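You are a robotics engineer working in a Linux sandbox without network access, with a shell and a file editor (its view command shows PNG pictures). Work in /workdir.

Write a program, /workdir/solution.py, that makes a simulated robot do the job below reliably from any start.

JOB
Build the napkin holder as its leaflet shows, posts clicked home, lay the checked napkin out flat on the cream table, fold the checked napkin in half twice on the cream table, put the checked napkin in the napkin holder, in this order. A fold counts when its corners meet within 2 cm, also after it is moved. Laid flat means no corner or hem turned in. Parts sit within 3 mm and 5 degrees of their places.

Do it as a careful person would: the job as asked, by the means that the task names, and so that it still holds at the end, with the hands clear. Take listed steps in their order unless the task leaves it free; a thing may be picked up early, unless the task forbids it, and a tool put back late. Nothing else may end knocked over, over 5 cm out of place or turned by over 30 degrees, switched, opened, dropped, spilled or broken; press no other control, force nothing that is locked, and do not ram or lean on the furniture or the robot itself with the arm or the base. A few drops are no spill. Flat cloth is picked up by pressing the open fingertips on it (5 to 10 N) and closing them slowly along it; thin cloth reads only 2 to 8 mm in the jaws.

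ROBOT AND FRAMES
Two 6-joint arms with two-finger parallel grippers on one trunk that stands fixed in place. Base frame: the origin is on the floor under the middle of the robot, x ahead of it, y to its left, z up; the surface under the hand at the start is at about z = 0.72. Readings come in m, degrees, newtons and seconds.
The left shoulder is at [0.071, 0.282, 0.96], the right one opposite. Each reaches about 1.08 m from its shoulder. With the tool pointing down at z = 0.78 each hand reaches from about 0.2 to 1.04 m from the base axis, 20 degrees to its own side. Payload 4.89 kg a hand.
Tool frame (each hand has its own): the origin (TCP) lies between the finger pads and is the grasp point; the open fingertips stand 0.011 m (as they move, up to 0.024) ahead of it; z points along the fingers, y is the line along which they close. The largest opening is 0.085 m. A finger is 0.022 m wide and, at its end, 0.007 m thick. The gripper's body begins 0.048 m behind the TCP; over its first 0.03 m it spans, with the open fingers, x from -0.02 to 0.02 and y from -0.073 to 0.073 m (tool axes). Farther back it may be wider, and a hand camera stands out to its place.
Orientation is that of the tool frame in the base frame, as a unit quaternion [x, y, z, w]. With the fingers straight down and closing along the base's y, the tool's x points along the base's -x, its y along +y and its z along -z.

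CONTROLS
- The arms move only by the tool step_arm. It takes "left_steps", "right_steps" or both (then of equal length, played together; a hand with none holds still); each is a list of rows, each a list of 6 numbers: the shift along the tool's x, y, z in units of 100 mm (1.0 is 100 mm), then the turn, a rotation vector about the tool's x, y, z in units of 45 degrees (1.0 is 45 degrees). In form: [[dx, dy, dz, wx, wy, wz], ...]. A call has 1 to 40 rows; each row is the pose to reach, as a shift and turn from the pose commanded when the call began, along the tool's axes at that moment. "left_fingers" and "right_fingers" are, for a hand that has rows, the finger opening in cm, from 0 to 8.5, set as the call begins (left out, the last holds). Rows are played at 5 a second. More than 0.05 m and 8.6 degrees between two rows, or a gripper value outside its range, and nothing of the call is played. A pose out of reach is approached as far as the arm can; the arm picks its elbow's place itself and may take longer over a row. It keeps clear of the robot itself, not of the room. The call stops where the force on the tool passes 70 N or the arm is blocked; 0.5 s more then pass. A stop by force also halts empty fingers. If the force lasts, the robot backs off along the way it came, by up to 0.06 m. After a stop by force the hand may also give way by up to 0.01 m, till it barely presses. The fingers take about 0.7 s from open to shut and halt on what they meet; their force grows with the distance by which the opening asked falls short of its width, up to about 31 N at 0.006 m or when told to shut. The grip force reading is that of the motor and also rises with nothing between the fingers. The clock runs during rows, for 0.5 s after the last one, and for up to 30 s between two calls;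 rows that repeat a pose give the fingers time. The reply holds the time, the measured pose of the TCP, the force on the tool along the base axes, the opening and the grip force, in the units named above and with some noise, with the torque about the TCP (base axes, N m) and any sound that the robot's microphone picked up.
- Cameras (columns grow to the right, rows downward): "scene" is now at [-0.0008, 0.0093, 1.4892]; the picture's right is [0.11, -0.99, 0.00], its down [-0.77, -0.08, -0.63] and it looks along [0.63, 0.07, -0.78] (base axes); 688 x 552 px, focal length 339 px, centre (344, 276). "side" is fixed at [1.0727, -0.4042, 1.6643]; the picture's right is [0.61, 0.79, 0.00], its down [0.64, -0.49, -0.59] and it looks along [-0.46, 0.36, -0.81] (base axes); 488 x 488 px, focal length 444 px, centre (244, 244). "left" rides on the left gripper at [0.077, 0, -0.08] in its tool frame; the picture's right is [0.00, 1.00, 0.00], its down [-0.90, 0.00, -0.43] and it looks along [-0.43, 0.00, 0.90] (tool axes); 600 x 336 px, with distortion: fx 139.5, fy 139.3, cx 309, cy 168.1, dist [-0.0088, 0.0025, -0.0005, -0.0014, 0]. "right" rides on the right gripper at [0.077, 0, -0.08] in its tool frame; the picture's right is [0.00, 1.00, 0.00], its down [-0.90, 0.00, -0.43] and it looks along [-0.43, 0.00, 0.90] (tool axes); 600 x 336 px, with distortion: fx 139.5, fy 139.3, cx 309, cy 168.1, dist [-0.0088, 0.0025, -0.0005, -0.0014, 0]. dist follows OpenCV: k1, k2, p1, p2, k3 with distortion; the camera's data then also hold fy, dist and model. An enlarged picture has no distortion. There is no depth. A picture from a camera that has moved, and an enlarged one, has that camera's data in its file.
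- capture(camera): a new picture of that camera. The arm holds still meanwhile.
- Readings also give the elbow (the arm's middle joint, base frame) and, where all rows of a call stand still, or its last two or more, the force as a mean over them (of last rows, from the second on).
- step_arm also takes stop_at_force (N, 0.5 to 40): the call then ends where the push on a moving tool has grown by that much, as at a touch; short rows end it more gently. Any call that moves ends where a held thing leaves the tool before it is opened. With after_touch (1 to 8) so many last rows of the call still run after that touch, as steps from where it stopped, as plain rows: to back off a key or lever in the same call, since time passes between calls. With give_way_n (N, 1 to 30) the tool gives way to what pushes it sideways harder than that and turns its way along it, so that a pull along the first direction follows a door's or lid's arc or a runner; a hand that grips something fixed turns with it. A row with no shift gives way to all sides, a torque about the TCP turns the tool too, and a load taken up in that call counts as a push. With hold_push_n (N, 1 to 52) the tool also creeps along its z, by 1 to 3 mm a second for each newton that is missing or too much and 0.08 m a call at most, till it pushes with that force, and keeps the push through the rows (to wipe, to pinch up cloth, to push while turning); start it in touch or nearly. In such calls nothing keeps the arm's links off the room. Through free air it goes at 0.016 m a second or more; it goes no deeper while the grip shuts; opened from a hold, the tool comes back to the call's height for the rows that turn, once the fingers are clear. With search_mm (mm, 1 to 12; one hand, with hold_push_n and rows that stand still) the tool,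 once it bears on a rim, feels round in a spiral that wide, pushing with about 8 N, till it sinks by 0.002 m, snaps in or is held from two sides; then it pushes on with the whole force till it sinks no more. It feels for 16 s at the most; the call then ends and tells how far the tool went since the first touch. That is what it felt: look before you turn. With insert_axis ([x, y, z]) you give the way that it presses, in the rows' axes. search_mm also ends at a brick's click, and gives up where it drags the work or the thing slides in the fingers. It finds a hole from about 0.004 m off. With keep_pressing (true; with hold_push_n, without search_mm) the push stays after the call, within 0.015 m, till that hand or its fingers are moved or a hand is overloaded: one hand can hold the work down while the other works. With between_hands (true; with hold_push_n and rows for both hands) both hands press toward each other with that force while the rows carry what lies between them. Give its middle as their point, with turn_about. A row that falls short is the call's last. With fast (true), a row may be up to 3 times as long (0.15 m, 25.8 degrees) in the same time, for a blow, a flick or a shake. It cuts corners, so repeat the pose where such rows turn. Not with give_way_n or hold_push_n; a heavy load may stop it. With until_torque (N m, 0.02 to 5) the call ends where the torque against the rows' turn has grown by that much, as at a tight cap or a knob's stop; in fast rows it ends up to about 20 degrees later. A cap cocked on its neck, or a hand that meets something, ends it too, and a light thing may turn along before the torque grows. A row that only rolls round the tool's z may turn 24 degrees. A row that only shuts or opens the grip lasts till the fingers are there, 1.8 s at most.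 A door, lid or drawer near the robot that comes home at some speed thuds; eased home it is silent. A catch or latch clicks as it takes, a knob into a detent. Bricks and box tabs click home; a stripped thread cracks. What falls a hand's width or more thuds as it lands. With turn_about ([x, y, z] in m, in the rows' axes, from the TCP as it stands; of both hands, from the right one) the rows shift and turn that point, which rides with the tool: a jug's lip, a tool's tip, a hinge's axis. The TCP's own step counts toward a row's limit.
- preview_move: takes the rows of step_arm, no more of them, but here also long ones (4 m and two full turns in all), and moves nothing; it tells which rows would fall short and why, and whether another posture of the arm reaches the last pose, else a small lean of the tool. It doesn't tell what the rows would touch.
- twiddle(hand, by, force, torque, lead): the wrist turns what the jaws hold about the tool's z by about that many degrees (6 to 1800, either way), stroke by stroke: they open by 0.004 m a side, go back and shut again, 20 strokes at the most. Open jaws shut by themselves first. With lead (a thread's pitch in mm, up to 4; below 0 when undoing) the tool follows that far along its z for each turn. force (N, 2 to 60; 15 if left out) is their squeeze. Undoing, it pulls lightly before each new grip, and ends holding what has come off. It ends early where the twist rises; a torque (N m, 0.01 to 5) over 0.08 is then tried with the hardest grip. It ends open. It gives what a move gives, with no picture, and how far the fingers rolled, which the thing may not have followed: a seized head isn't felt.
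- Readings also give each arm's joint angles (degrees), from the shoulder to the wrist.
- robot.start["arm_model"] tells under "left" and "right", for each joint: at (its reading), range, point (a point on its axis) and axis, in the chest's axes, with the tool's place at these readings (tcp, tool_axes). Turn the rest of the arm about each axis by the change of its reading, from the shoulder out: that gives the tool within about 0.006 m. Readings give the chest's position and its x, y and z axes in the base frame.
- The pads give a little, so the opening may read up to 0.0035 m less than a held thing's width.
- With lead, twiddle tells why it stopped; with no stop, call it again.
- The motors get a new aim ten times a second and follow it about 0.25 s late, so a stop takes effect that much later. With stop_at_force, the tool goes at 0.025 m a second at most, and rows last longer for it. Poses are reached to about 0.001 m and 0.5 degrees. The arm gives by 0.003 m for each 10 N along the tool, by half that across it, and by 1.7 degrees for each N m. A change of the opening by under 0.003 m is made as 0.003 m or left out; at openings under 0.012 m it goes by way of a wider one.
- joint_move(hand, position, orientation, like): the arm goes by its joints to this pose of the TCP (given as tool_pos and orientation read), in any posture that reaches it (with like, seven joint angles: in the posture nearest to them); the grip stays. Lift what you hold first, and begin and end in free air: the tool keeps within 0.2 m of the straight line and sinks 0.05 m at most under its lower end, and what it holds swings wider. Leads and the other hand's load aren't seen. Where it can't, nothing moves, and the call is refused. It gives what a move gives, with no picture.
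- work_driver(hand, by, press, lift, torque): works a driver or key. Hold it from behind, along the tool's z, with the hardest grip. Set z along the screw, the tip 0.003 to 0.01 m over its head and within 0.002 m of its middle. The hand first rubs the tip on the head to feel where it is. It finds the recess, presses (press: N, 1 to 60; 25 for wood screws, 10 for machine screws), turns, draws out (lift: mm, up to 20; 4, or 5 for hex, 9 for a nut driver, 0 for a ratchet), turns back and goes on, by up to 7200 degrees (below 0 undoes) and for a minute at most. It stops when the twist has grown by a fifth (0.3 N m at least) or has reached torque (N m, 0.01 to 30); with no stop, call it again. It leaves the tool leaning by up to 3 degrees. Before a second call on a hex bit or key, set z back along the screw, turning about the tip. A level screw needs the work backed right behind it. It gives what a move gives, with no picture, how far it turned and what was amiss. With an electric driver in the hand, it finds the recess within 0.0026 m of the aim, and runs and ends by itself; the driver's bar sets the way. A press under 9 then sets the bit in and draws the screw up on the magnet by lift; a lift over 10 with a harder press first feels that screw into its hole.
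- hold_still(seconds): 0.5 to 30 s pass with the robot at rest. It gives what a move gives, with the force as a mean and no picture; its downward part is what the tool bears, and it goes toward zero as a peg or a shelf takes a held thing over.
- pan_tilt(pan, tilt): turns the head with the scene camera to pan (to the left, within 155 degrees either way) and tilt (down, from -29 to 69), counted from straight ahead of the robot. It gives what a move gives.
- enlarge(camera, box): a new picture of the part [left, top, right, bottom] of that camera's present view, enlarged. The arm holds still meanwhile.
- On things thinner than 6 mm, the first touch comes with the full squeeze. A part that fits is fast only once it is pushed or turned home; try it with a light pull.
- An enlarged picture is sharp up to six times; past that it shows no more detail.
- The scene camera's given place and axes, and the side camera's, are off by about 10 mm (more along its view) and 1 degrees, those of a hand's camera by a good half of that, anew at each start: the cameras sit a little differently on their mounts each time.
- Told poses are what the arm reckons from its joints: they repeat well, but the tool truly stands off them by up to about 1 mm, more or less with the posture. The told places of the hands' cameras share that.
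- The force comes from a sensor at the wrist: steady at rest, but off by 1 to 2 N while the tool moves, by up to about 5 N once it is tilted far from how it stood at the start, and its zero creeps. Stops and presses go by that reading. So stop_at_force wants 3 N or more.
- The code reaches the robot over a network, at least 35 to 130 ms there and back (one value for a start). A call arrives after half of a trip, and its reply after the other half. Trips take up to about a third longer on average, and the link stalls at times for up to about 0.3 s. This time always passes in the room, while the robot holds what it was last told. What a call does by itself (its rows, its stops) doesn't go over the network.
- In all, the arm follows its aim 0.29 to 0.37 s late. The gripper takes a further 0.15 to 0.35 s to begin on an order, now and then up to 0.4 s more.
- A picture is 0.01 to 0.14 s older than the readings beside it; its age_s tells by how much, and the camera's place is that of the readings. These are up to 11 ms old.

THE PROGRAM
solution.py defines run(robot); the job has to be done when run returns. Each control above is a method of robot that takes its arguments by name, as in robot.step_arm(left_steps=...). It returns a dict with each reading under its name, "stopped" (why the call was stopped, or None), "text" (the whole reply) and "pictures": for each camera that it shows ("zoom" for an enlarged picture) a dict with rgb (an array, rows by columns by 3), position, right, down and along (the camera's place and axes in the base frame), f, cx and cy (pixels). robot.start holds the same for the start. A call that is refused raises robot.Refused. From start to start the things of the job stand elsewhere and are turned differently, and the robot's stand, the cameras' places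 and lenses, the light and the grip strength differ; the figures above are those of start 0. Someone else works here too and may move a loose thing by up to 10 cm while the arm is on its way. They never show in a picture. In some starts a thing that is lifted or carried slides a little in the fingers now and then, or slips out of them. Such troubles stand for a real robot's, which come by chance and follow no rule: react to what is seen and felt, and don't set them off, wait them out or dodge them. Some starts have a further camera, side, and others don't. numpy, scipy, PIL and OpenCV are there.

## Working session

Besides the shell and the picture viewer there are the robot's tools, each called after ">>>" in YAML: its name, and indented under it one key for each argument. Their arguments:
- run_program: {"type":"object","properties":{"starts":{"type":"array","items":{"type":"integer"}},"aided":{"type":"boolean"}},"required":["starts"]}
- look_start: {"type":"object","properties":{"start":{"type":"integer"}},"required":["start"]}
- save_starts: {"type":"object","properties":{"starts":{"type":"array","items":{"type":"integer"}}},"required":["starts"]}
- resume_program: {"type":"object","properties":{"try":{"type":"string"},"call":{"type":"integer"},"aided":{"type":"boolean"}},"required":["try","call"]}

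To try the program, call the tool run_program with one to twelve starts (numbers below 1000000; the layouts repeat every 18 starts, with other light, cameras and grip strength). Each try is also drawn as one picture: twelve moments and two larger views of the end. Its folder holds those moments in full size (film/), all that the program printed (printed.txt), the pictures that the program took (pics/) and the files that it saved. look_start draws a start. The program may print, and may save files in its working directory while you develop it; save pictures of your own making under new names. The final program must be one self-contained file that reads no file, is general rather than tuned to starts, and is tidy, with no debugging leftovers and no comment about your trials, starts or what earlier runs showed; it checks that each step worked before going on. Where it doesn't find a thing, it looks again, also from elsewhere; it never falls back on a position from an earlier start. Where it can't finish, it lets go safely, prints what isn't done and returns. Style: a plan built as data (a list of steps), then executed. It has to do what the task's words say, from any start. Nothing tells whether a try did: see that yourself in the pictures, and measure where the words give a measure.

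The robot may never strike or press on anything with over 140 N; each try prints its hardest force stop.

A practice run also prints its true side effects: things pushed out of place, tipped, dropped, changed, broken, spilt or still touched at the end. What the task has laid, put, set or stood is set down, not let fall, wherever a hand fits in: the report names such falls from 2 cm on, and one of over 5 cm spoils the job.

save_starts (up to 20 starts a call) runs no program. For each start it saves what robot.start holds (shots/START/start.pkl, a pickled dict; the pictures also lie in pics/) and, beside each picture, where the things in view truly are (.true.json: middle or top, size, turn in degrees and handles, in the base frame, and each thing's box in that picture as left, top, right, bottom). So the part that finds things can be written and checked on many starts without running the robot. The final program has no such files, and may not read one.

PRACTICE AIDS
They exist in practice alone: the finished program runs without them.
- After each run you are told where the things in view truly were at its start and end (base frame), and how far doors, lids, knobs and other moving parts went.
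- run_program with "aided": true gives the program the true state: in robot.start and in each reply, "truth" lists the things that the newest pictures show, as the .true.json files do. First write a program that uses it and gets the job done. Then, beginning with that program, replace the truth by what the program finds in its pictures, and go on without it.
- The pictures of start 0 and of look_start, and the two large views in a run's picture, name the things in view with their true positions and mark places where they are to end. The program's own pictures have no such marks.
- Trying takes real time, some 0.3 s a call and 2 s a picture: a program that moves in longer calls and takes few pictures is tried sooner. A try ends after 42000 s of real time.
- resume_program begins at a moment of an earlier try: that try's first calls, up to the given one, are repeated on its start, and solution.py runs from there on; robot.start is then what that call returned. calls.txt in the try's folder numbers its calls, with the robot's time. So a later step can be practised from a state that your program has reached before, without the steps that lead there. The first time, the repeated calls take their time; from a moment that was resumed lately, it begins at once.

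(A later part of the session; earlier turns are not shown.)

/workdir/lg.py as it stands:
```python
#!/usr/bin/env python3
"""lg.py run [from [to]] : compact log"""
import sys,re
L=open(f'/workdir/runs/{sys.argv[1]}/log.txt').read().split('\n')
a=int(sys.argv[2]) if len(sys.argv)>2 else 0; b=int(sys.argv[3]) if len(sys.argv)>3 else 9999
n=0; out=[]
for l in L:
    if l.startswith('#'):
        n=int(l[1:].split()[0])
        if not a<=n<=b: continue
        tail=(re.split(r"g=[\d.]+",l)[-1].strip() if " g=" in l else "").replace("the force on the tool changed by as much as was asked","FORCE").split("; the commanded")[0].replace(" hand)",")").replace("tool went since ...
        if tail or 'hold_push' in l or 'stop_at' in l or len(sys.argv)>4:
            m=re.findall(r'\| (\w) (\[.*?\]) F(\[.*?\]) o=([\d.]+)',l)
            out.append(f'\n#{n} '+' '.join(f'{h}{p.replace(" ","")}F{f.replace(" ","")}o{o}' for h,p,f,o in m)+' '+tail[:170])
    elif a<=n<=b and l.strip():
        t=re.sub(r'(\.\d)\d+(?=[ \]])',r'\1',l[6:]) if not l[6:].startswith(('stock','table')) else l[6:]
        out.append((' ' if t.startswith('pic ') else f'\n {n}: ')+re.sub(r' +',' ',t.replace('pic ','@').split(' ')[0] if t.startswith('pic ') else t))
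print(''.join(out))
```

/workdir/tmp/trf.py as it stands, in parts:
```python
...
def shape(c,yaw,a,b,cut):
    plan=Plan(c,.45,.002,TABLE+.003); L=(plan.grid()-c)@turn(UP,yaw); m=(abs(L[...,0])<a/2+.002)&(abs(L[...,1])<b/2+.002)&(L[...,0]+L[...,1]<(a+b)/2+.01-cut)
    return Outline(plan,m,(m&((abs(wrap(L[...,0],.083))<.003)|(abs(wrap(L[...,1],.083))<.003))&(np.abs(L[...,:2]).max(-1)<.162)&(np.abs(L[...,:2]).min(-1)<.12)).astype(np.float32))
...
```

```bash
cd /workdir; cat tmp/f2d.py; cat tmp/f2g.py; python3 tmp/f2d.py 077 | cut -c1-220;  python3 tmp/f2d.py 076 | cut -c1-220
```

```text
"fold-2 pinch details"
import sys,re,glob,numpy as np,pickle
for run in sys.argv[1:]:
  for d in sorted(glob.glob(f'runs/{run}*')):
    on=False
    for l in open(d+'/log.txt'):
        if l.startswith('#'):
            if on and 'hold_push' in l: last=l
            continue
        l=l[6:].strip()
        if l.startswith('cloth') and not on: k=int(l.split()[1])
        if l.startswith('STEP'): on='half again' in l; cen=[]; weak=''
        if not on: continue
        if l.startswith('fold'): tools=eval(l[5:])
        if l.startswith('centred'): cen.append((None if l.split()[2]=='None' else round(1000*float(l.split()[2]),1),float(l.split()[3])))
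        if l.startswith('pinch'): pin=eval(l[6:])
        if l.startswith('weak'): weak+='w'
        m=re.match(r'shut o \S+ (\[\[.*?\]\])',l)
        if m:
            on=False
            s=pickle.load(open(f'{d}/d{k:03d}_state.pk','rb')); c0=np.array(s['truth']['own_corners'])*1000; c1=np.array(eval(m[1])); hem=s['more']['hems'][0]
            A=np.linalg.norm(c0[0]-c0[1])>200; pairs=((0,1),(3,2)) if A else ((1,2),(0,3))
            P={h:np.array(eval(v))*1000 for h,v in re.findall(r'\| ([lr]) (\[[^\]]*\])',last)}; O=dict(re.findall(r'\| ([lr]) .*? o=(\S+ g=\S+)',last)); F=dict(re.findall(r'\| ([lr]) .*? F(\[.*?\])',last))
            o=0 if hem[1]>0 else 1; p=np.array(tools[o][1])*1000
            print(d[-3:],'A' if A else 'B','open',tools[o][0],'tilt',tools[o][3],tools[1-o][3],'edge-p',[int(round((c0[list(q)].mean(0)[:2]-p)@hem[:2])) for q in pairs],
                  'moves',[[int(round((c1[i]-c0[i])[0])) for i in q] for q in pairs],'o',pin[o][0],pin[1-o][0],weak,'cen',cen[o],cen[1-o],O['lr'[o]],F['lr'[o]])
import sys,re,glob,numpy as np,pickle
for run in sys.argv[1:]:
  for d in sorted(glob.glob(f'runs/{run}*')):
    on=False
    for l in open(d+'/log.txt'):
        if l.startswith('#'):
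            if on and 'step_arm' in l and ('hold_push' in l or rows):
                for h,p,f,o in re.findall(r'\| ([lr]) (\[[^\]]*\]) F(\[.*?\]) o=(\S+)',l):
                    if h==H: rows.append('%.1f/%.0f/%.1f'%(1000*(eval(p)[2]-.74),eval(f)[2],1000*float(o)))
            continue
        l=l[6:].strip()
        if l.startswith('cloth') and not on: k=int(l.split()[1])
        if l.startswith('STEP'):
            on='half again' in l; rows=[]
            if on:
                s=pickle.load(open(f'{d}/d{k:03d}_state.pk','rb')); c0=np.array(s['truth']['own_corners'])*1000; hem=s['more']['hems'][0]; H='l' if hem[1]>0 else 'r'
                A=np.linalg.norm(c0[0]-c0[1])>200; pairs=((0,1),(3,2)) if A else ((1,2),(0,3))
                u=c0[pairs[0][1]]-c0[pairs[0][0]]; u[2]=0; u/=np.linalg.norm(u); u*=np.sign(u[0])
        if not on: continue
        if l.startswith('pinch'): pin=[x[0] for x in eval(l[6:])][::1 if H=='l' else -1]
        m=re.match(r'(shut|thin) o \S+ (\[\[.*?\]\])',l)
        if m:
            on=m[1]=='thin'; c1=np.array(eval(m[2]))
            print(d[-3:],'AB'[not A],pin,'shear %2.0f'%((c0[list(pairs[0])].mean(0)-c0[list(pairs[1])].mean(0))@u),[[int(round((c1[i]-c0[i])[:2]@u[:2])) for i in q] for q in pairs],' '.join(rows[:6])); rows=[]
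144 A open r tilt 8 0 edge-p [4, 16] moves [[-16, 18], [-15, 21]] o 0.0024 0.0024  cen (-5.9, 0.3) (-5.1, 0.3) 0.0079 g=2.2 [-0.6, -0.8, 12.7]
145 B open r tilt 8 0 edge-p [23, 6] moves [[26, -13], [19, -8]] o 0.0021 0.0017  cen (4.7, -0.64) (2.5, -0.64) 0.0076 g=0.1 [0.1, -0.1, 13.4]
146 B open r tilt 8 0 edge-p [20, 19] moves [[22, -18], [22, -15]] o 0.0023 0.002  cen (4.1, -0.52) (2.3, -0.52) 0.0059 g=5.2 [3.2, -1.5, 13.5]
147 B open r tilt 8 0 edge-p [22, 22] moves [[4, 26], [-14, 26]] o 0.002 0.002  cen (0.8, 0.55) (-4.4, 0.55) 0.0081 g=4.1 [-1.0, 2.8, 14.1]
148 B open l tilt 8 0 edge-p [17, 7] moves [[-20, 16], [-20, 13]] o 0.0024 0.0027 ww cen (-5.6, 0.41) (-2.0, 0.41) 0.0092 g=10.2 [-2.8, 1.0, 16.4]
149 A open r tilt 8 0 edge-p [14, 14] moves [[-15, 17], [-14, 17]] o 0.0024 0.0015  cen (-2.6, 0.62) (-3.7, 0.62) 0.0064 g=3.4 [-2.1, 0.6, 14.1]
149 A open r tilt 8 0 edge-p [23, 22] moves [[24, -38], [20, -33]] o 0.0024 0.002  cen (0.1, -0.45) (3.2, -0.45) 0.0052 g=4.0 [-0.3, -0.4, 14.2]
150 A open r tilt 8 0 edge-p [20, 16] moves [[16, -21], [15, -19]] o 0.0023 0.002 ww cen (4.4, -0.5) (2.7, -0.5) 0.0068 g=4.9 [-0.1, 1.4, 13.5]
151 A open r tilt 8 0 edge-p [16, 14] moves [[-21, 14], [-22, 21]] o 0.0027 0.0023  cen (-1.4, 0.43) (1.4, 0.43) 0.0076 g=0.0 [0.3, 0.5, 14.2]
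152 B open r tilt 8 0 edge-p [12, 22] moves [[-12, 9], [-32, 14]] o 0.0024 0.002 ww cen (-4.0, 0.37) (-2.8, 0.37) 0.008 g=1.3 [-2.3, 0.4, 15.1]
152 A open r tilt 0 8 edge-p [16, 17] moves [[15, -18], [8, -16]] o 0.002 0.002 ww cen (1.4, -0.43) (2.5, -0.43) 0.008 g=2.4 [-1.5, 0.8, 14.3]
153 B open r tilt 8 0 edge-p [19, 19] moves [[16, -16], [15, -15]] o 0.0032 0.0021  cen (0.2, -0.56) (3.7, -0.56) 0.0072 g=2.0 [-3.3, 0.2, 15.5]
153 B open r tilt 0 8 edge-p [2, 6] moves [[17, -14], [18, -15]] o 0.0029 0.0029  cen (1.4, -0.57) (3.4, -0.57) 0.0068 g=2.4 [0.5, 0.1, 13.8]
154 B open r tilt 8 0 edge-p [20, 20] moves [[17, -41], [17, -23]] o 0.0029 0.0019  cen (4.7, -0.78) (4.0, -0.78) 0.0053 g=2.6 [-2.8, -1.1, 14.1]
155 B open r tilt 8 0 edge-p [20, 25] moves [[-8, 25], [-19, 22]] o 0.0024 0.0024  cen (2.8, 0.52) (-1.4, 0.52) 0.0071 g=1.6 [1.0, 1.2, 13.3]
155 A open r tilt 8 0 edge-p [18, 18] moves [[-11, 21], [-15, 20]] o 0.002 0.002  cen (-1.0, 0.57) (-4.4, 0.57) 0.0069 g=1.5 [2.6, 1.1, 14.3]
132 B open r tilt 8 0 edge-p [22, 20] moves [[17, -16], [17, -13]] o 0.0024 0.0024  cen (1.1, -0.42) (2.1, -0.42) 0.0077 g=2.4 [1.5, 0.6, 13.9]
133 B open r tilt 8 0 edge-p [20, 20] moves [[26, -13], [25, -10]] o 0.0024 0.0016  cen (1.0, -0.61) (2.3, -0.61) 0.0068 g=0.1 [-0.3, 0.7, 14.5]
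134 B open l tilt 8 0 edge-p [22, 20] moves [[-15, 15], [-15, 15]] o 0.0023 0.0023  cen (-2.3, 0.46) (-2.1, 0.46) 0.0082 g=0.0 [-0.8, -0.1, 14.8]
135 A open r tilt 8 0 edge-p [20, 24] moves [[17, -10], [18, -4]] o 0.002 0.0015  cen (2.0, -0.72) (3.6, -0.72) 0.0085 g=2.1 [-2.3, 0.7, 14.8]
136 A open l tilt 0 8 edge-p [9, 8] moves [[10, -8], [15, -13]] o 0.002 0.0029  cen (0.7, -0.37) (2.9, -0.37) 0.0084 g=2.7 [-1.8, 0.6, 14.8]
136 A open l tilt 8 0 edge-p [20, 24] moves [[15, -14], [15, -14]] o 0.0023 0.0029  cen (0.3, -0.42) (5.7, -0.42) 0.0081 g=2.2 [0.8, -0.3, 14.9]
137 A open r tilt 8 0 edge-p [24, 21] moves [[15, -14], [10, -3]] o 0.0019 0.0028  cen (0.3, -0.34) (0.7, -0.34) 0.0071 g=0.0 [0.6, 2.7, 13.5]
138 B open r tilt 8 0 edge-p [18, 18] moves [[19, -14], [20, -13]] o 0.0025 0.0021  cen (8.0, -0.59) (4.5, -0.59) 0.0068 g=0.1 [-0.5, 2.4, 14.8]
140 A open l tilt 0 8 edge-p [11, 10] moves [[-17, 16], [-8, 12]] o 0.0019 0.0019  cen (-3.7, 0.38) (-3.8, 0.38) 0.0067 g=2.1 [-1.5, -1.3, 14.1]
140 A open l tilt 0 8 edge-p [12, 8] moves [[-13, 15], [-13, 15]] o 0.0017 0.0017  cen (-3.7, 0.43) (-3.2, 0.43) 0.0079 g=2.7 [-1.1, -1.6, 14.3]
141 A open l tilt 0 8 edge-p [10, 10] moves [[16, -15], [16, -16]] o 0.0027 0.0021  cen (2.6, -0.68) (2.4, -0.68) 0.0071 g=2.1 [-0.2, -1.1, 13.3]
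141 A open r tilt 8 0 edge-p [18, 16] moves [[-13, 15], [-14, 15]] o 0.0027 0.0027  cen (-0.7, 0.36) (-2.0, 0.36) 0.008 g=1.8 [-1.1, 0.3, 14.4]
142 B open r tilt 0 8 edge-p [15, 14] moves [[-14, 15], [-16, 15]] o 0.0029 0.0029  cen (-1.5, 0.25) (-2.8, 0.25) 0.0047 g=4.7 [-2.4, 0.2, 14.4]
142 B open r tilt 8 0 edge-p [8, 21] moves [[-14, 16], [-15, 16]] o 0.0023 0.0021  cen (-2.0, 0.38) (-2.0, 0.38) 0.0068 g=2.9 [0.6, 1.6, 14.9]
143 B open l tilt 0 8 edge-p [10, 10] moves [[18, -14], [17, -14]] o 0.0019 0.0029  cen (4.8, -0.45) (3.8, -0.45) 0.0079 g=1.8 [-1.2, 1.1, 13.9]
```

```bash
cd /workdir; ls runs/077_*/*thin* ; cat mont.py; cat src/x1.py src/x2.py; cat src/rs.py
```

```text
runs/077_start145/s538r_thin.jpg
runs/077_start145/s545r_thin.jpg
runs/077_start147/s560r_thin.jpg
runs/077_start147/s567r_thin.jpg
runs/077_start149/s928r_thin.jpg
runs/077_start149/s935r_thin.jpg
runs/077_start152/s479r_thin.jpg
runs/077_start152/s800r_thin.jpg
runs/077_start152/s807r_thin.jpg
runs/077_start153/s877r_thin.jpg
runs/077_start154/s533r_thin.jpg
runs/077_start155/s581r_thin.jpg
runs/077_start155/s588r_thin.jpg
runs/077_start155/s879r_thin.jpg
runs/077_start155/s886r_thin.jpg
#!/usr/bin/env python3
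"""mont.py out cols scale files..."""
import sys,cv2,numpy as np,os
out,cols,sc=sys.argv[1],int(sys.argv[2]),float(sys.argv[3])
ims=[]
for f in sys.argv[4:]:
    i=cv2.imread(f); i=cv2.resize(i,None,fx=sc,fy=sc,interpolation=cv2.INTER_AREA)
    cv2.putText(i,os.path.basename(f)[:-4],(3,14),0,0.45,(0,0,255),1); ims.append(i)
W=max(i.shape[1] for i in ims); rows=[]
for k in range(0,len(ims),cols):
    g=ims[k:k+cols]; H=max(i.shape[0] for i in g); r=np.zeros((H,W*cols,3),np.uint8)
    for j,i in enumerate(g): r[:i.shape[0],j*W:j*W+i.shape[1]]=i
    rows.append(r)
cv2.imwrite('/workdir/tmp/'+out+'.png',np.vstack(rows))
RUN, PIC = '065_start124', 99
BITE, GAPS, FORCE, RISE, OFF = 0.046, (0.008,), 14, 0.0, 0.0
def run(robot):
    queued()
    bench = revive(robot, RUN, PIC); rig = bench.rig; napkin = old_napkin(bench, RUN, PIC)
    globals()['variant'] = lambda n, o: o[0]
    plan = second_fold(bench, napkin); holds = plan.holds
    tools = {h: centred(bench, napkin, h, t, holds[h]) for h, t in plan.tools.items()}
    tools = {h: shifted(t, t[:3, 2] * (tip_reach(0.058) - tip_reach(BITE)) + holds[h].across * OFF) for h, t in tools.items()}
    opn = [max(HANDS, key=lambda h: holds[h].point @ bench.hems[0])]
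    glide(bench, [raised(tools, 0.04)], 0.15, fingers=BITE)
    press_on(bench, tools, FORCE, -bench.hems[0] * 0.008)
    for gap in GAPS:
        rig.stay(HANDS, 4, fingers=gap, hold_push_n=FORCE)
        close_up(bench, f'g{gap*1000:.0f}', opn)
    rig.follow({h: [shifted(rig.tool(h), UP * (0.00065 * max(rig.force(h)[2] - 1.5, FORCE - 2) + RISE))] for h in HANDS})
    rig.stay(HANDS, 4, fingers=0)
    close_up(bench, 'shut', HANDS)
    carry(bench, [next(fold_course(bench, plan, present(bench, HANDS))[0])], 0.12)
    close_up(bench, 'hang', opn)
RUN, PIC = '065_start124', 99
def run(robot):
    queued()
    bench = revive(robot, RUN, PIC); rig = bench.rig; bench.seen = old_napkin(bench, RUN, PIC)
    G = globals(); hov = hover; G['AGAIN'] = False
    def quick(b, t, h):
        if max(gap_between(rig.tool(k), v)[1] for k, v in t.items()) > 25: return hov(b, t, h)
        glide(b, [raised(t, 0.1)], 0.15, fingers=0.038)
    G['hover'] = quick
    try: fold_again(bench); put_away(bench)
    finally: print("".join(l[6:].split(" tool")[0].strip() + "\n" for l in open("log.txt") if l.startswith("   >>")))
class Revived:
    def __init__(self, robot, start): self._r, self.start = robot, start
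    def __getattr__(self, n): return getattr(self._r, n)
def revive(robot, run, number):
    "a Bench as it was at picture `number` of that run"
    s = pickle.load(open(f'/workdir/runs/{run}/d{number:03d}_state.pk', 'rb'))
    start = dict(pickle.load(open('/workdir/shots/0/start.pkl', 'rb'))); start.update({k: v for k, v in robot.start.items() if k != 'pictures'})
    if 'eyes' not in s:
        start['pictures'] = {h: robot.capture(camera=h)['pictures'][h] for h in HANDS}
    bench = Bench(Revived(robot, start))
    if 'eyes' in s:
        for h in HANDS:
            e = bench.eyes[h]; e.mount, e.trim, e.white, e.lens.f, e.lens.centre = s['eyes'][h]
        bench.fitted = {k: POST if k[0] == 'post' else SLAT for k in s['fitted']}
        for k, v in s['more'].items(): setattr(bench, k, v)
    else:
        for l in open(f'/workdir/runs/{run}/log.txt'):
            if '>> calib' in l:
                bench.eyes[l.split()[2]].trim = jolted(np.eye(4), np.array(l.split('[')[1].split(']')[0].split(), float) / 1000)
        bench.fitted = {k: POST if k[0] == 'post' else SLAT for k in SEATS}
    bench.table, bench.holder, bench.spot, bench.trail = s['table'], s['holder'], s['spot'], s['trail']
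    bench.back, bench.back_end = s['back']
    bench.napkin = None if s['middle'] is None else at_height(s['middle'], TABLE)
    return bench
def peek(bench, hand, middle, distance=0.4):
    "picture of the napkin by this hand, leaving the other where it is"
    if 1:
        side = SIDES[hand]
        tool = bench.eyes[hand].aim(middle, distance, facing(0, 0, -side * 25), 0.07)
        bench.travel(hand, tool, fingers=0.085)
        view = bench.eyes[hand].look(area(middle, 0.24, 0))
    napkin, whole = trace(view, middle, lambda p: inside(bench.table, p) > -0.02)
    dbg_cloth(bench, view, napkin, whole)
    return napkin
def old_napkin(bench, run, number):
    d = pickle.load(open(f'/workdir/runs/{run}/d{number:03d}_cloth.pkl', 'rb'))[0]
    v = View.__new__(View); v.__dict__.update(d); v.fingers = [(Shape(b), f) for b, f in d['fingers']]
    v.logs = np.log(cv2.GaussianBlur(v.rgb.astype(np.float32), (0, 0), 0.7) + 12)
    return trace(v, bench.napkin, lambda p: inside(bench.table, p) > -0.02)[0]
def close_up(bench, tag, hands):
    dbg_hands(bench, tag, hands, (245, 135, 373, 215))
    t = truth(bench.rig, 'checked napkin'); c = np.array(t[0]['own_corners']); o = at_height((bench.rig.place('left') + bench.rig.place('right')) / 2, TABLE)
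    print(f'{tag:6s}', [round(1000 * bench.rig.opening(h), 1) for h in HANDS], ' '.join('(%d %d %d)' % tuple(np.round(1000 * (x - o))) for x in c))
def queued():
    lines = open('/workdir/tmp/queue.txt').read().strip().split('\n')
    open('/workdir/tmp/queue.txt', 'w').write('\n'.join(lines[1:]))
    print(lines[0]); exec(lines[0], globals())
```

```bash
cd /workdir; python3 - <<'E'
import cv2,glob,numpy as np,os
fs=sorted(glob.glob('runs/077_*/*thin*'))
ims=[]
for f in fs:
    i=cv2.imread(f); H,W=i.shape[:2]
    c=i[int(H*.25):int(H*.75), int(W*.25):int(W*.75)]
    c=cv2.resize(c,(380,330),interpolation=cv2.INTER_CUBIC)
    cv2.putText(c,f[14:17]+' '+os.path.basename(f)[:5],(3,14),0,0.5,(0,0,255),1); ims.append(c)
print(H,W)
rows=[np.hstack(ims[k:k+5]) for k in range(0,15,5)]
cv2.imwrite('tmp/thin.png',np.vstack(rows))
E
```

```text
332 480
```

View /workdir/tmp/thin.png

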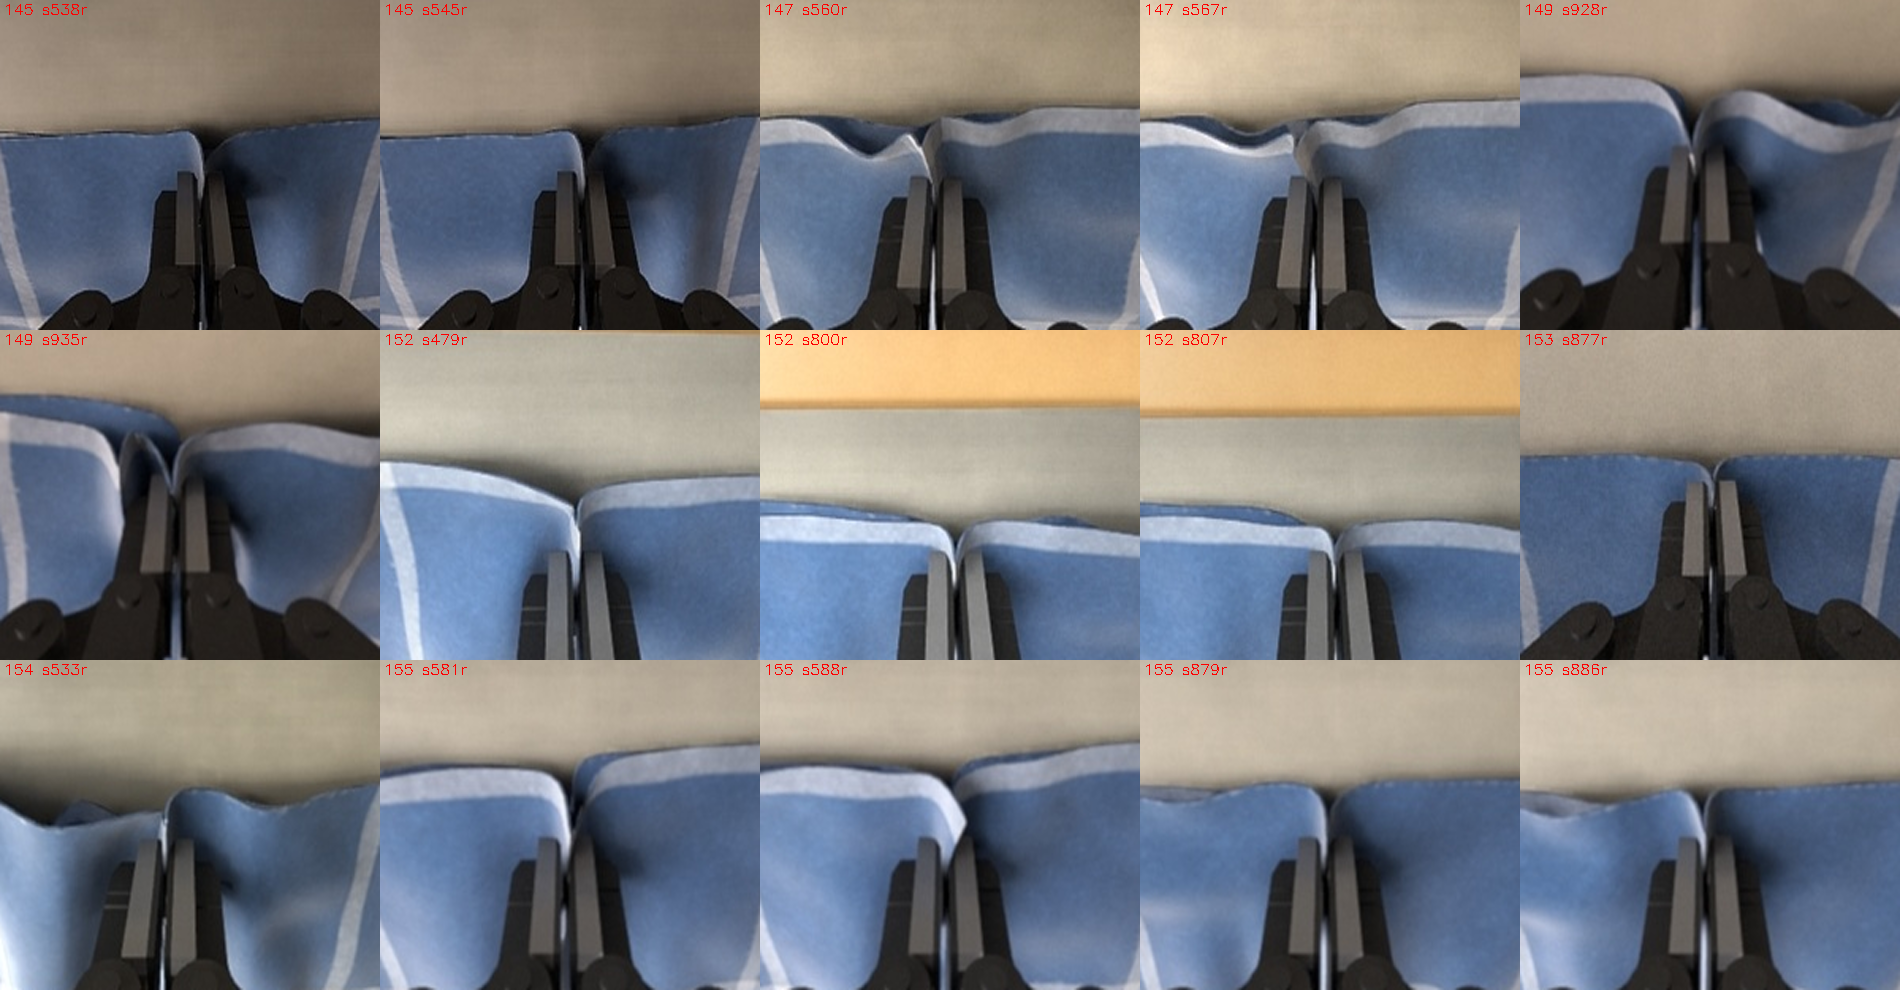

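```bash
cd /workdir; python3 lg.py 077_start147 535 562 | cut -c1-260; python3 lg.py 077_start145 515 540 | cut -c1-200 | grep -v enlarge
```

```text
 540: holder [-1.6 0.0] -1.2 0.88 @84
#542 r[0.7389,-0.0885,0.7995]F[-0.6,0.7,1.6]o0.0 stopped in row 11 (right): FORCE
 542: press -0.5
#545 r[0.5883,-0.0854,0.7995]F[-0.9,0.7,1.6]o0.0 stopped in row 12 (right): FORCE
 545: press -0.5
 546: STEP fold the napkin in half again 1964
 546: fold [('l', [0.63, 0.1], -90, 0), ('r', [0.63, -0.0], 90, 8)]
 546: plan 0.4 spin 0 way 0 35
 550: unmoved 0 45
 551: centred left -0.0 0.55
 552: centred right 0.0 0.55
#554 l[0.6287,0.1253,0.7456]F[-0.3,1.1,1.1]o0.0375 r[0.6341,-0.002,0.7467]F[-0.3,1.2,0.6]o0.0381 
#555 l[0.6293,0.1251,0.7442]F[-2.9,2.6,13.1]o0.0384 r[0.6346,-0.0016,0.745]F[-1.3,0.3,12.8]o0.0384 
#556 l[0.6298,0.1245,0.7456]F[-2.9,0.4,15.3]o0.0045 r[0.6346,-0.0006,0.7464]F[-1.9,1.2,13.9]o0.0048 
 559: pinch [(0.002, 34.9), (0.0017, 34.6)]
 560: thin o 0.0 [[785, -11, 1], [793, -9, 1], [470, -14, 3], [487, -24, 1]] d [8, 323, 20, 298, 315, 306] tool []
#561 l[0.629,0.1251,0.7461]F[-3.8,3.0,14.1]o0.002 r[0.6346,-0.0003,0.7463]F[-2.6,-1.3,14.8]o0.0017 
#562 l[0.6299,0.1254,0.744]F[-1.5,4.3,14.9]o0.0389 r[0.6352,0.0001,0.7439]F[-1.6,0.2,13.6]o0.0392 

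 518: holder [ 0.1 -1.0] -0.1 0.86 @87
#520 r[0.7316,-0.1229,0.8001]F[1.4,1.2,0.6]o0.0 stopped in row 12 (right): FORCE
 520: press 0.1
#523 r[0.5812,-0.1225,0.8001]F[0.2,0.4,-0.2]o0.0 stopped in row 11 (right): FORCE
 523: press 0.1
 524: STEP fold the napkin in half again 1787
 524: fold [('l', [0.715, 0.0], -92, 0), ('r', [0.711, -0.0], 88, 8)]
 524: plan 0.6 spin 2 way 0 35
 528: unmoved 0 48
 529: centred left 0.0 -0.64
 530: centred right 0.0 -0.64
#532 l[0.7144,0.0839,0.745]F[0.3,-0.4,2.8]o0.0376 r[0.7118,-0.0412,0.7465]F[0.5,0.0,0.5]o0.038 
#533 l[0.7144,0.0838,0.7446]F[-0.2,0.9,14.0]o0.038 r[0.7128,-0.0406,0.7453]F[-2.8,-0.5,14.1]o0.0384 
#534 l[0.714,0.0832,0.7462]F[-1.3,-1.3,13.9]o0.0057 r[0.7133,-0.0396,0.7471]F[-1.3,-0.7,16.4]o0.0057 
 537: pinch [(0.0017, 42.9), (0.0021, 42.7)]
 538: thin o 0.0 [[552, -34, 5], [566, -62, 2], [859, -62, 3], [855, -63, 1]] d [31, 293, 5, 304, 308, 289] tool []
#539 l[0.714,0.0836,0.7463]F[-3.0,-1.2,14.3]o0.0017 r[0.7129,-0.0395,0.7466]F[-2.9,-0.9,15.2]o0.0021 
#540 l[0.7155,0.0836,0.7446]F[-0.5,-1.8,15.4]o0.0389 r[0.7132,-0.0396,0.7452]F[-0.5,-1.8,13.5]o0.0389 
```

```bash
cd /workdir; grep -n "cloth [0-9]" runs/077_start147/log.txt | sed -n 1,16p | cut -c1-170; grep -n "def facing" -A8 src/core.py; grep -n "def touching" -A6 src/*.py | head -20; grep -n "def stay" -A12 src/core.py; grep -n "def follow" -A48 src/core.py
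```

```text
519:   >> cloth 72 #303 a=0.197 box=0.218x0.159 open=0.21 top=0.797  d=[140, 156, 126, 98, 128, 222] z=[1, 7, 11, 1]
554:   >> cloth 73 #331 a=0.354 box=0.407x0.158 open=0.36 top=0.771  d=[115, 200, 289, 304, 104, 408] z=[17, 1, 1, 3]
588:   >> cloth 74 #359 a=0.511 box=0.325x0.325 open=0.5 top=0.745  d=[327, 306, 271, 319, 52, 423] z=[1, 7, 1, 2]
614:   >> cloth 75 #380 a=0.514 box=0.334x0.289 open=0.52 top=0.743  d=[317, 297, 281, 328, 51, 416] z=[1, -34, 1, 2]
652:   >> cloth 76 #409 a=0.979 box=0.337x0.331 gap=0.024 open=0.95 top=0.734  d=[328, 331, 301, 284, 447, 431] z=[1, 9, 1, 1]
676:   >> cloth 77 #428 a=1.005 box=0.337x0.336 gap=0.013 open=0.98 top=0.734  d=[332, 329, 300, 319, 470, 433] z=[1, 9, 1, 1]
689:   >> cloth 78 #437 a=1.001 box=0.336x0.336 gap=0.015 open=0.97 top=0.734  d=[329, 331, 304, 312, 470, 430] z=[1, 9, 1, 1]
707:   >> cloth 79 #449 a=0.980 box=0.336x0.332 gap=0.020 open=0.96 top=0.731  d=[329, 321, 298, 311, 460, 429] z=[1, 10, -14, 1]
745:   >> cloth 80 #478 a=0.982 box=0.335x0.332 gap=0.019 open=0.96 top=0.734  d=[301, 319, 328, 301, 436, 446] z=[1, 1, 1, 1]
769:   >> cloth 81 #497 a=1.017 box=0.337x0.336 gap=0.007 open=0.99 top=0.73  d=[327, 331, 327, 329, 467, 463] z=[1, 10, 1, 1]
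814:   >> cloth 82 #528 a=0.516 box=0.342x0.170 open=0.51 top=0.737  d=[9, 333, 11, 331, 339, 325] z=[1, 1, 3, 1]
926:   >> cloth 86 #601 a=0.352 box=0.291x0.191 open=0.32 top=0.799  d=[232, 54, 205, 18, 200, 238] z=[28, 49, 71, 20]
961:   >> cloth 90 #624 a=0.346 box=0.247x0.222 open=0.33 top=0.799 CUT d=[232, 54, 206, 18, 201, 238] z=[28, 49, 71, 20]
964:   >> cloth 91 #626 a=0.348 box=0.287x0.190 open=0.33 top=0.799  d=[232, 54, 206, 18, 201, 238] z=[28, 49, 71, 20]
985:   >> cloth 92 #642 a=0.328 box=0.383x0.170 open=0.33 top=0.779  d=[226, 245, 153, 229, 187, 381] z=[1, 1, 1, 1]
1018:   >> cloth 93 #669 a=0.464 box=0.425x0.226 open=0.45 top=0.744  d=[282, 298, 292, 309, 24, 410] z=[1, 1, 1, 1]
86:def facing(yaw, tilt=0.0, lean=0.0):
87-    """Tool axes: fingers down and the camera's back towards `yaw`; `tilt` swings the fingertips
88-    forward about the closing line, `lean` swings them to the left."""
89-    return turn(UP, yaw) @ turn((1, 0, 0), lean) @ turn((0, 1, 0), -tilt) @ DOWN
90-
91-
92-def swing_and_yaw(axes):
93-    pivot = np.cross(-UP, axes[:, 2])
94-    swing = unit(pivot) * np.arctan2(norm(pivot), -axes[2, 2])
src/bench.py:187:def touching(point, axes, opening=0.0):
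src/bench.py-188-    """The tool pose whose fingertips stand over the point, with their lowest edge at its height."""
src/bench.py-189-    drop = 0.011 * abs(axes[2, 0]) + (opening / 2 + 0.007) * abs(axes[2, 1])
src/bench.py-190-    return pose(point + UP * drop - axes[:, 2] * tip_reach(opening), axes)
src/bench.py-191-
src/bench.py-192-
src/bench.py-193-def area(middle, half, height=0.05):
--
src/cloth.py:114:def touching(point, axes, opening=0.0):
src/cloth.py-115-    """The tool pose whose fingertips stand over the point, with their lowest edge at its height."""
src/cloth.py-116-    drop = 0.011 * abs(axes[2, 0]) + (opening / 2 + 0.007) * abs(axes[2, 1])
src/cloth.py-117-    return pose(point + UP * drop - axes[:, 2] * tip_reach(opening), axes)
src/cloth.py-118-
src/cloth.py-119-
src/cloth.py-120-def fingertips(bench, hand):
239:    def stay(self, hands, rows=2, fingers=None, **options):
240-        for hand in [hands] if isinstance(hands, str) else hands:
241-            options[hand + "_steps"] = [[0.0] * 6] * rows
242-            if fingers is not None:
243-                options[hand + "_fingers"] = 100 * float(fingers)
244-        return self.call("step_arm", **options)
209:    def follow(self, paths, speed=0.24, fingers=None, rest=0, **options):
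210-        """Move along straight pieces at `speed` (m/s); `fingers` is an opening in m."""
211-        rows = self.rows(paths, speed)
212-        rows = {hand: frames + frames[-1:] * rest for hand, frames in rows.items()}
213-        origin, count = {hand: self.tool(hand) for hand in paths}, max(map(len, rows.values()))
214-        for first in range(0, count, 40):
215-            arguments = dict(options)
216-            for hand, frames in rows.items():
217-                steps = [np.linalg.inv(origin[hand]) @ frame for frame in frames[first:first + 40]]
218-                arguments[hand + "_steps"] = [
219-                    np.r_[s[:3, 3] * 10, Rotation.from_matrix(s[:3, :3]).as_rotvec() * 4 / np.pi].tolist()
220-                    for s in steps]
221-                origin[hand] = origin[hand] @ steps[-1]
222-                if fingers is not None:
223-                    arguments[hand + "_fingers"] = 100 * float(fingers)
224-            reply = self.call("step_arm", **arguments)
225-            # Cloth that only brushes off a finger ends a call too; the opening tells afterwards what is still held.
226-            parted = re.search(r"row (\d+).*left the tool", reply["stopped"] or "")
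227-            if parted and count > 1:
228-                return self.follow({hand: frames[first + int(parted[1]) - 1:] for hand, frames in rows.items()}, speed, fingers, **options)
229-            if reply["stopped"]:
230-                break
231-        return reply
232-
233-    def move(self, hand, *stops, **options):
234-        return self.follow({hand: stops}, **options)
235-
236-    def nudge(self, hand, shift, **options):
237-        return self.move(hand, shifted(self.tool(hand), shift), **options)
238-
239-    def stay(self, hands, rows=2, fingers=None, **options):
240-        for hand in [hands] if isinstance(hands, str) else hands:
241-            options[hand + "_steps"] = [[0.0] * 6] * rows
242-            if fingers is not None:
243-                options[hand + "_fingers"] = 100 * float(fingers)
244-        return self.call("step_arm", **options)
```

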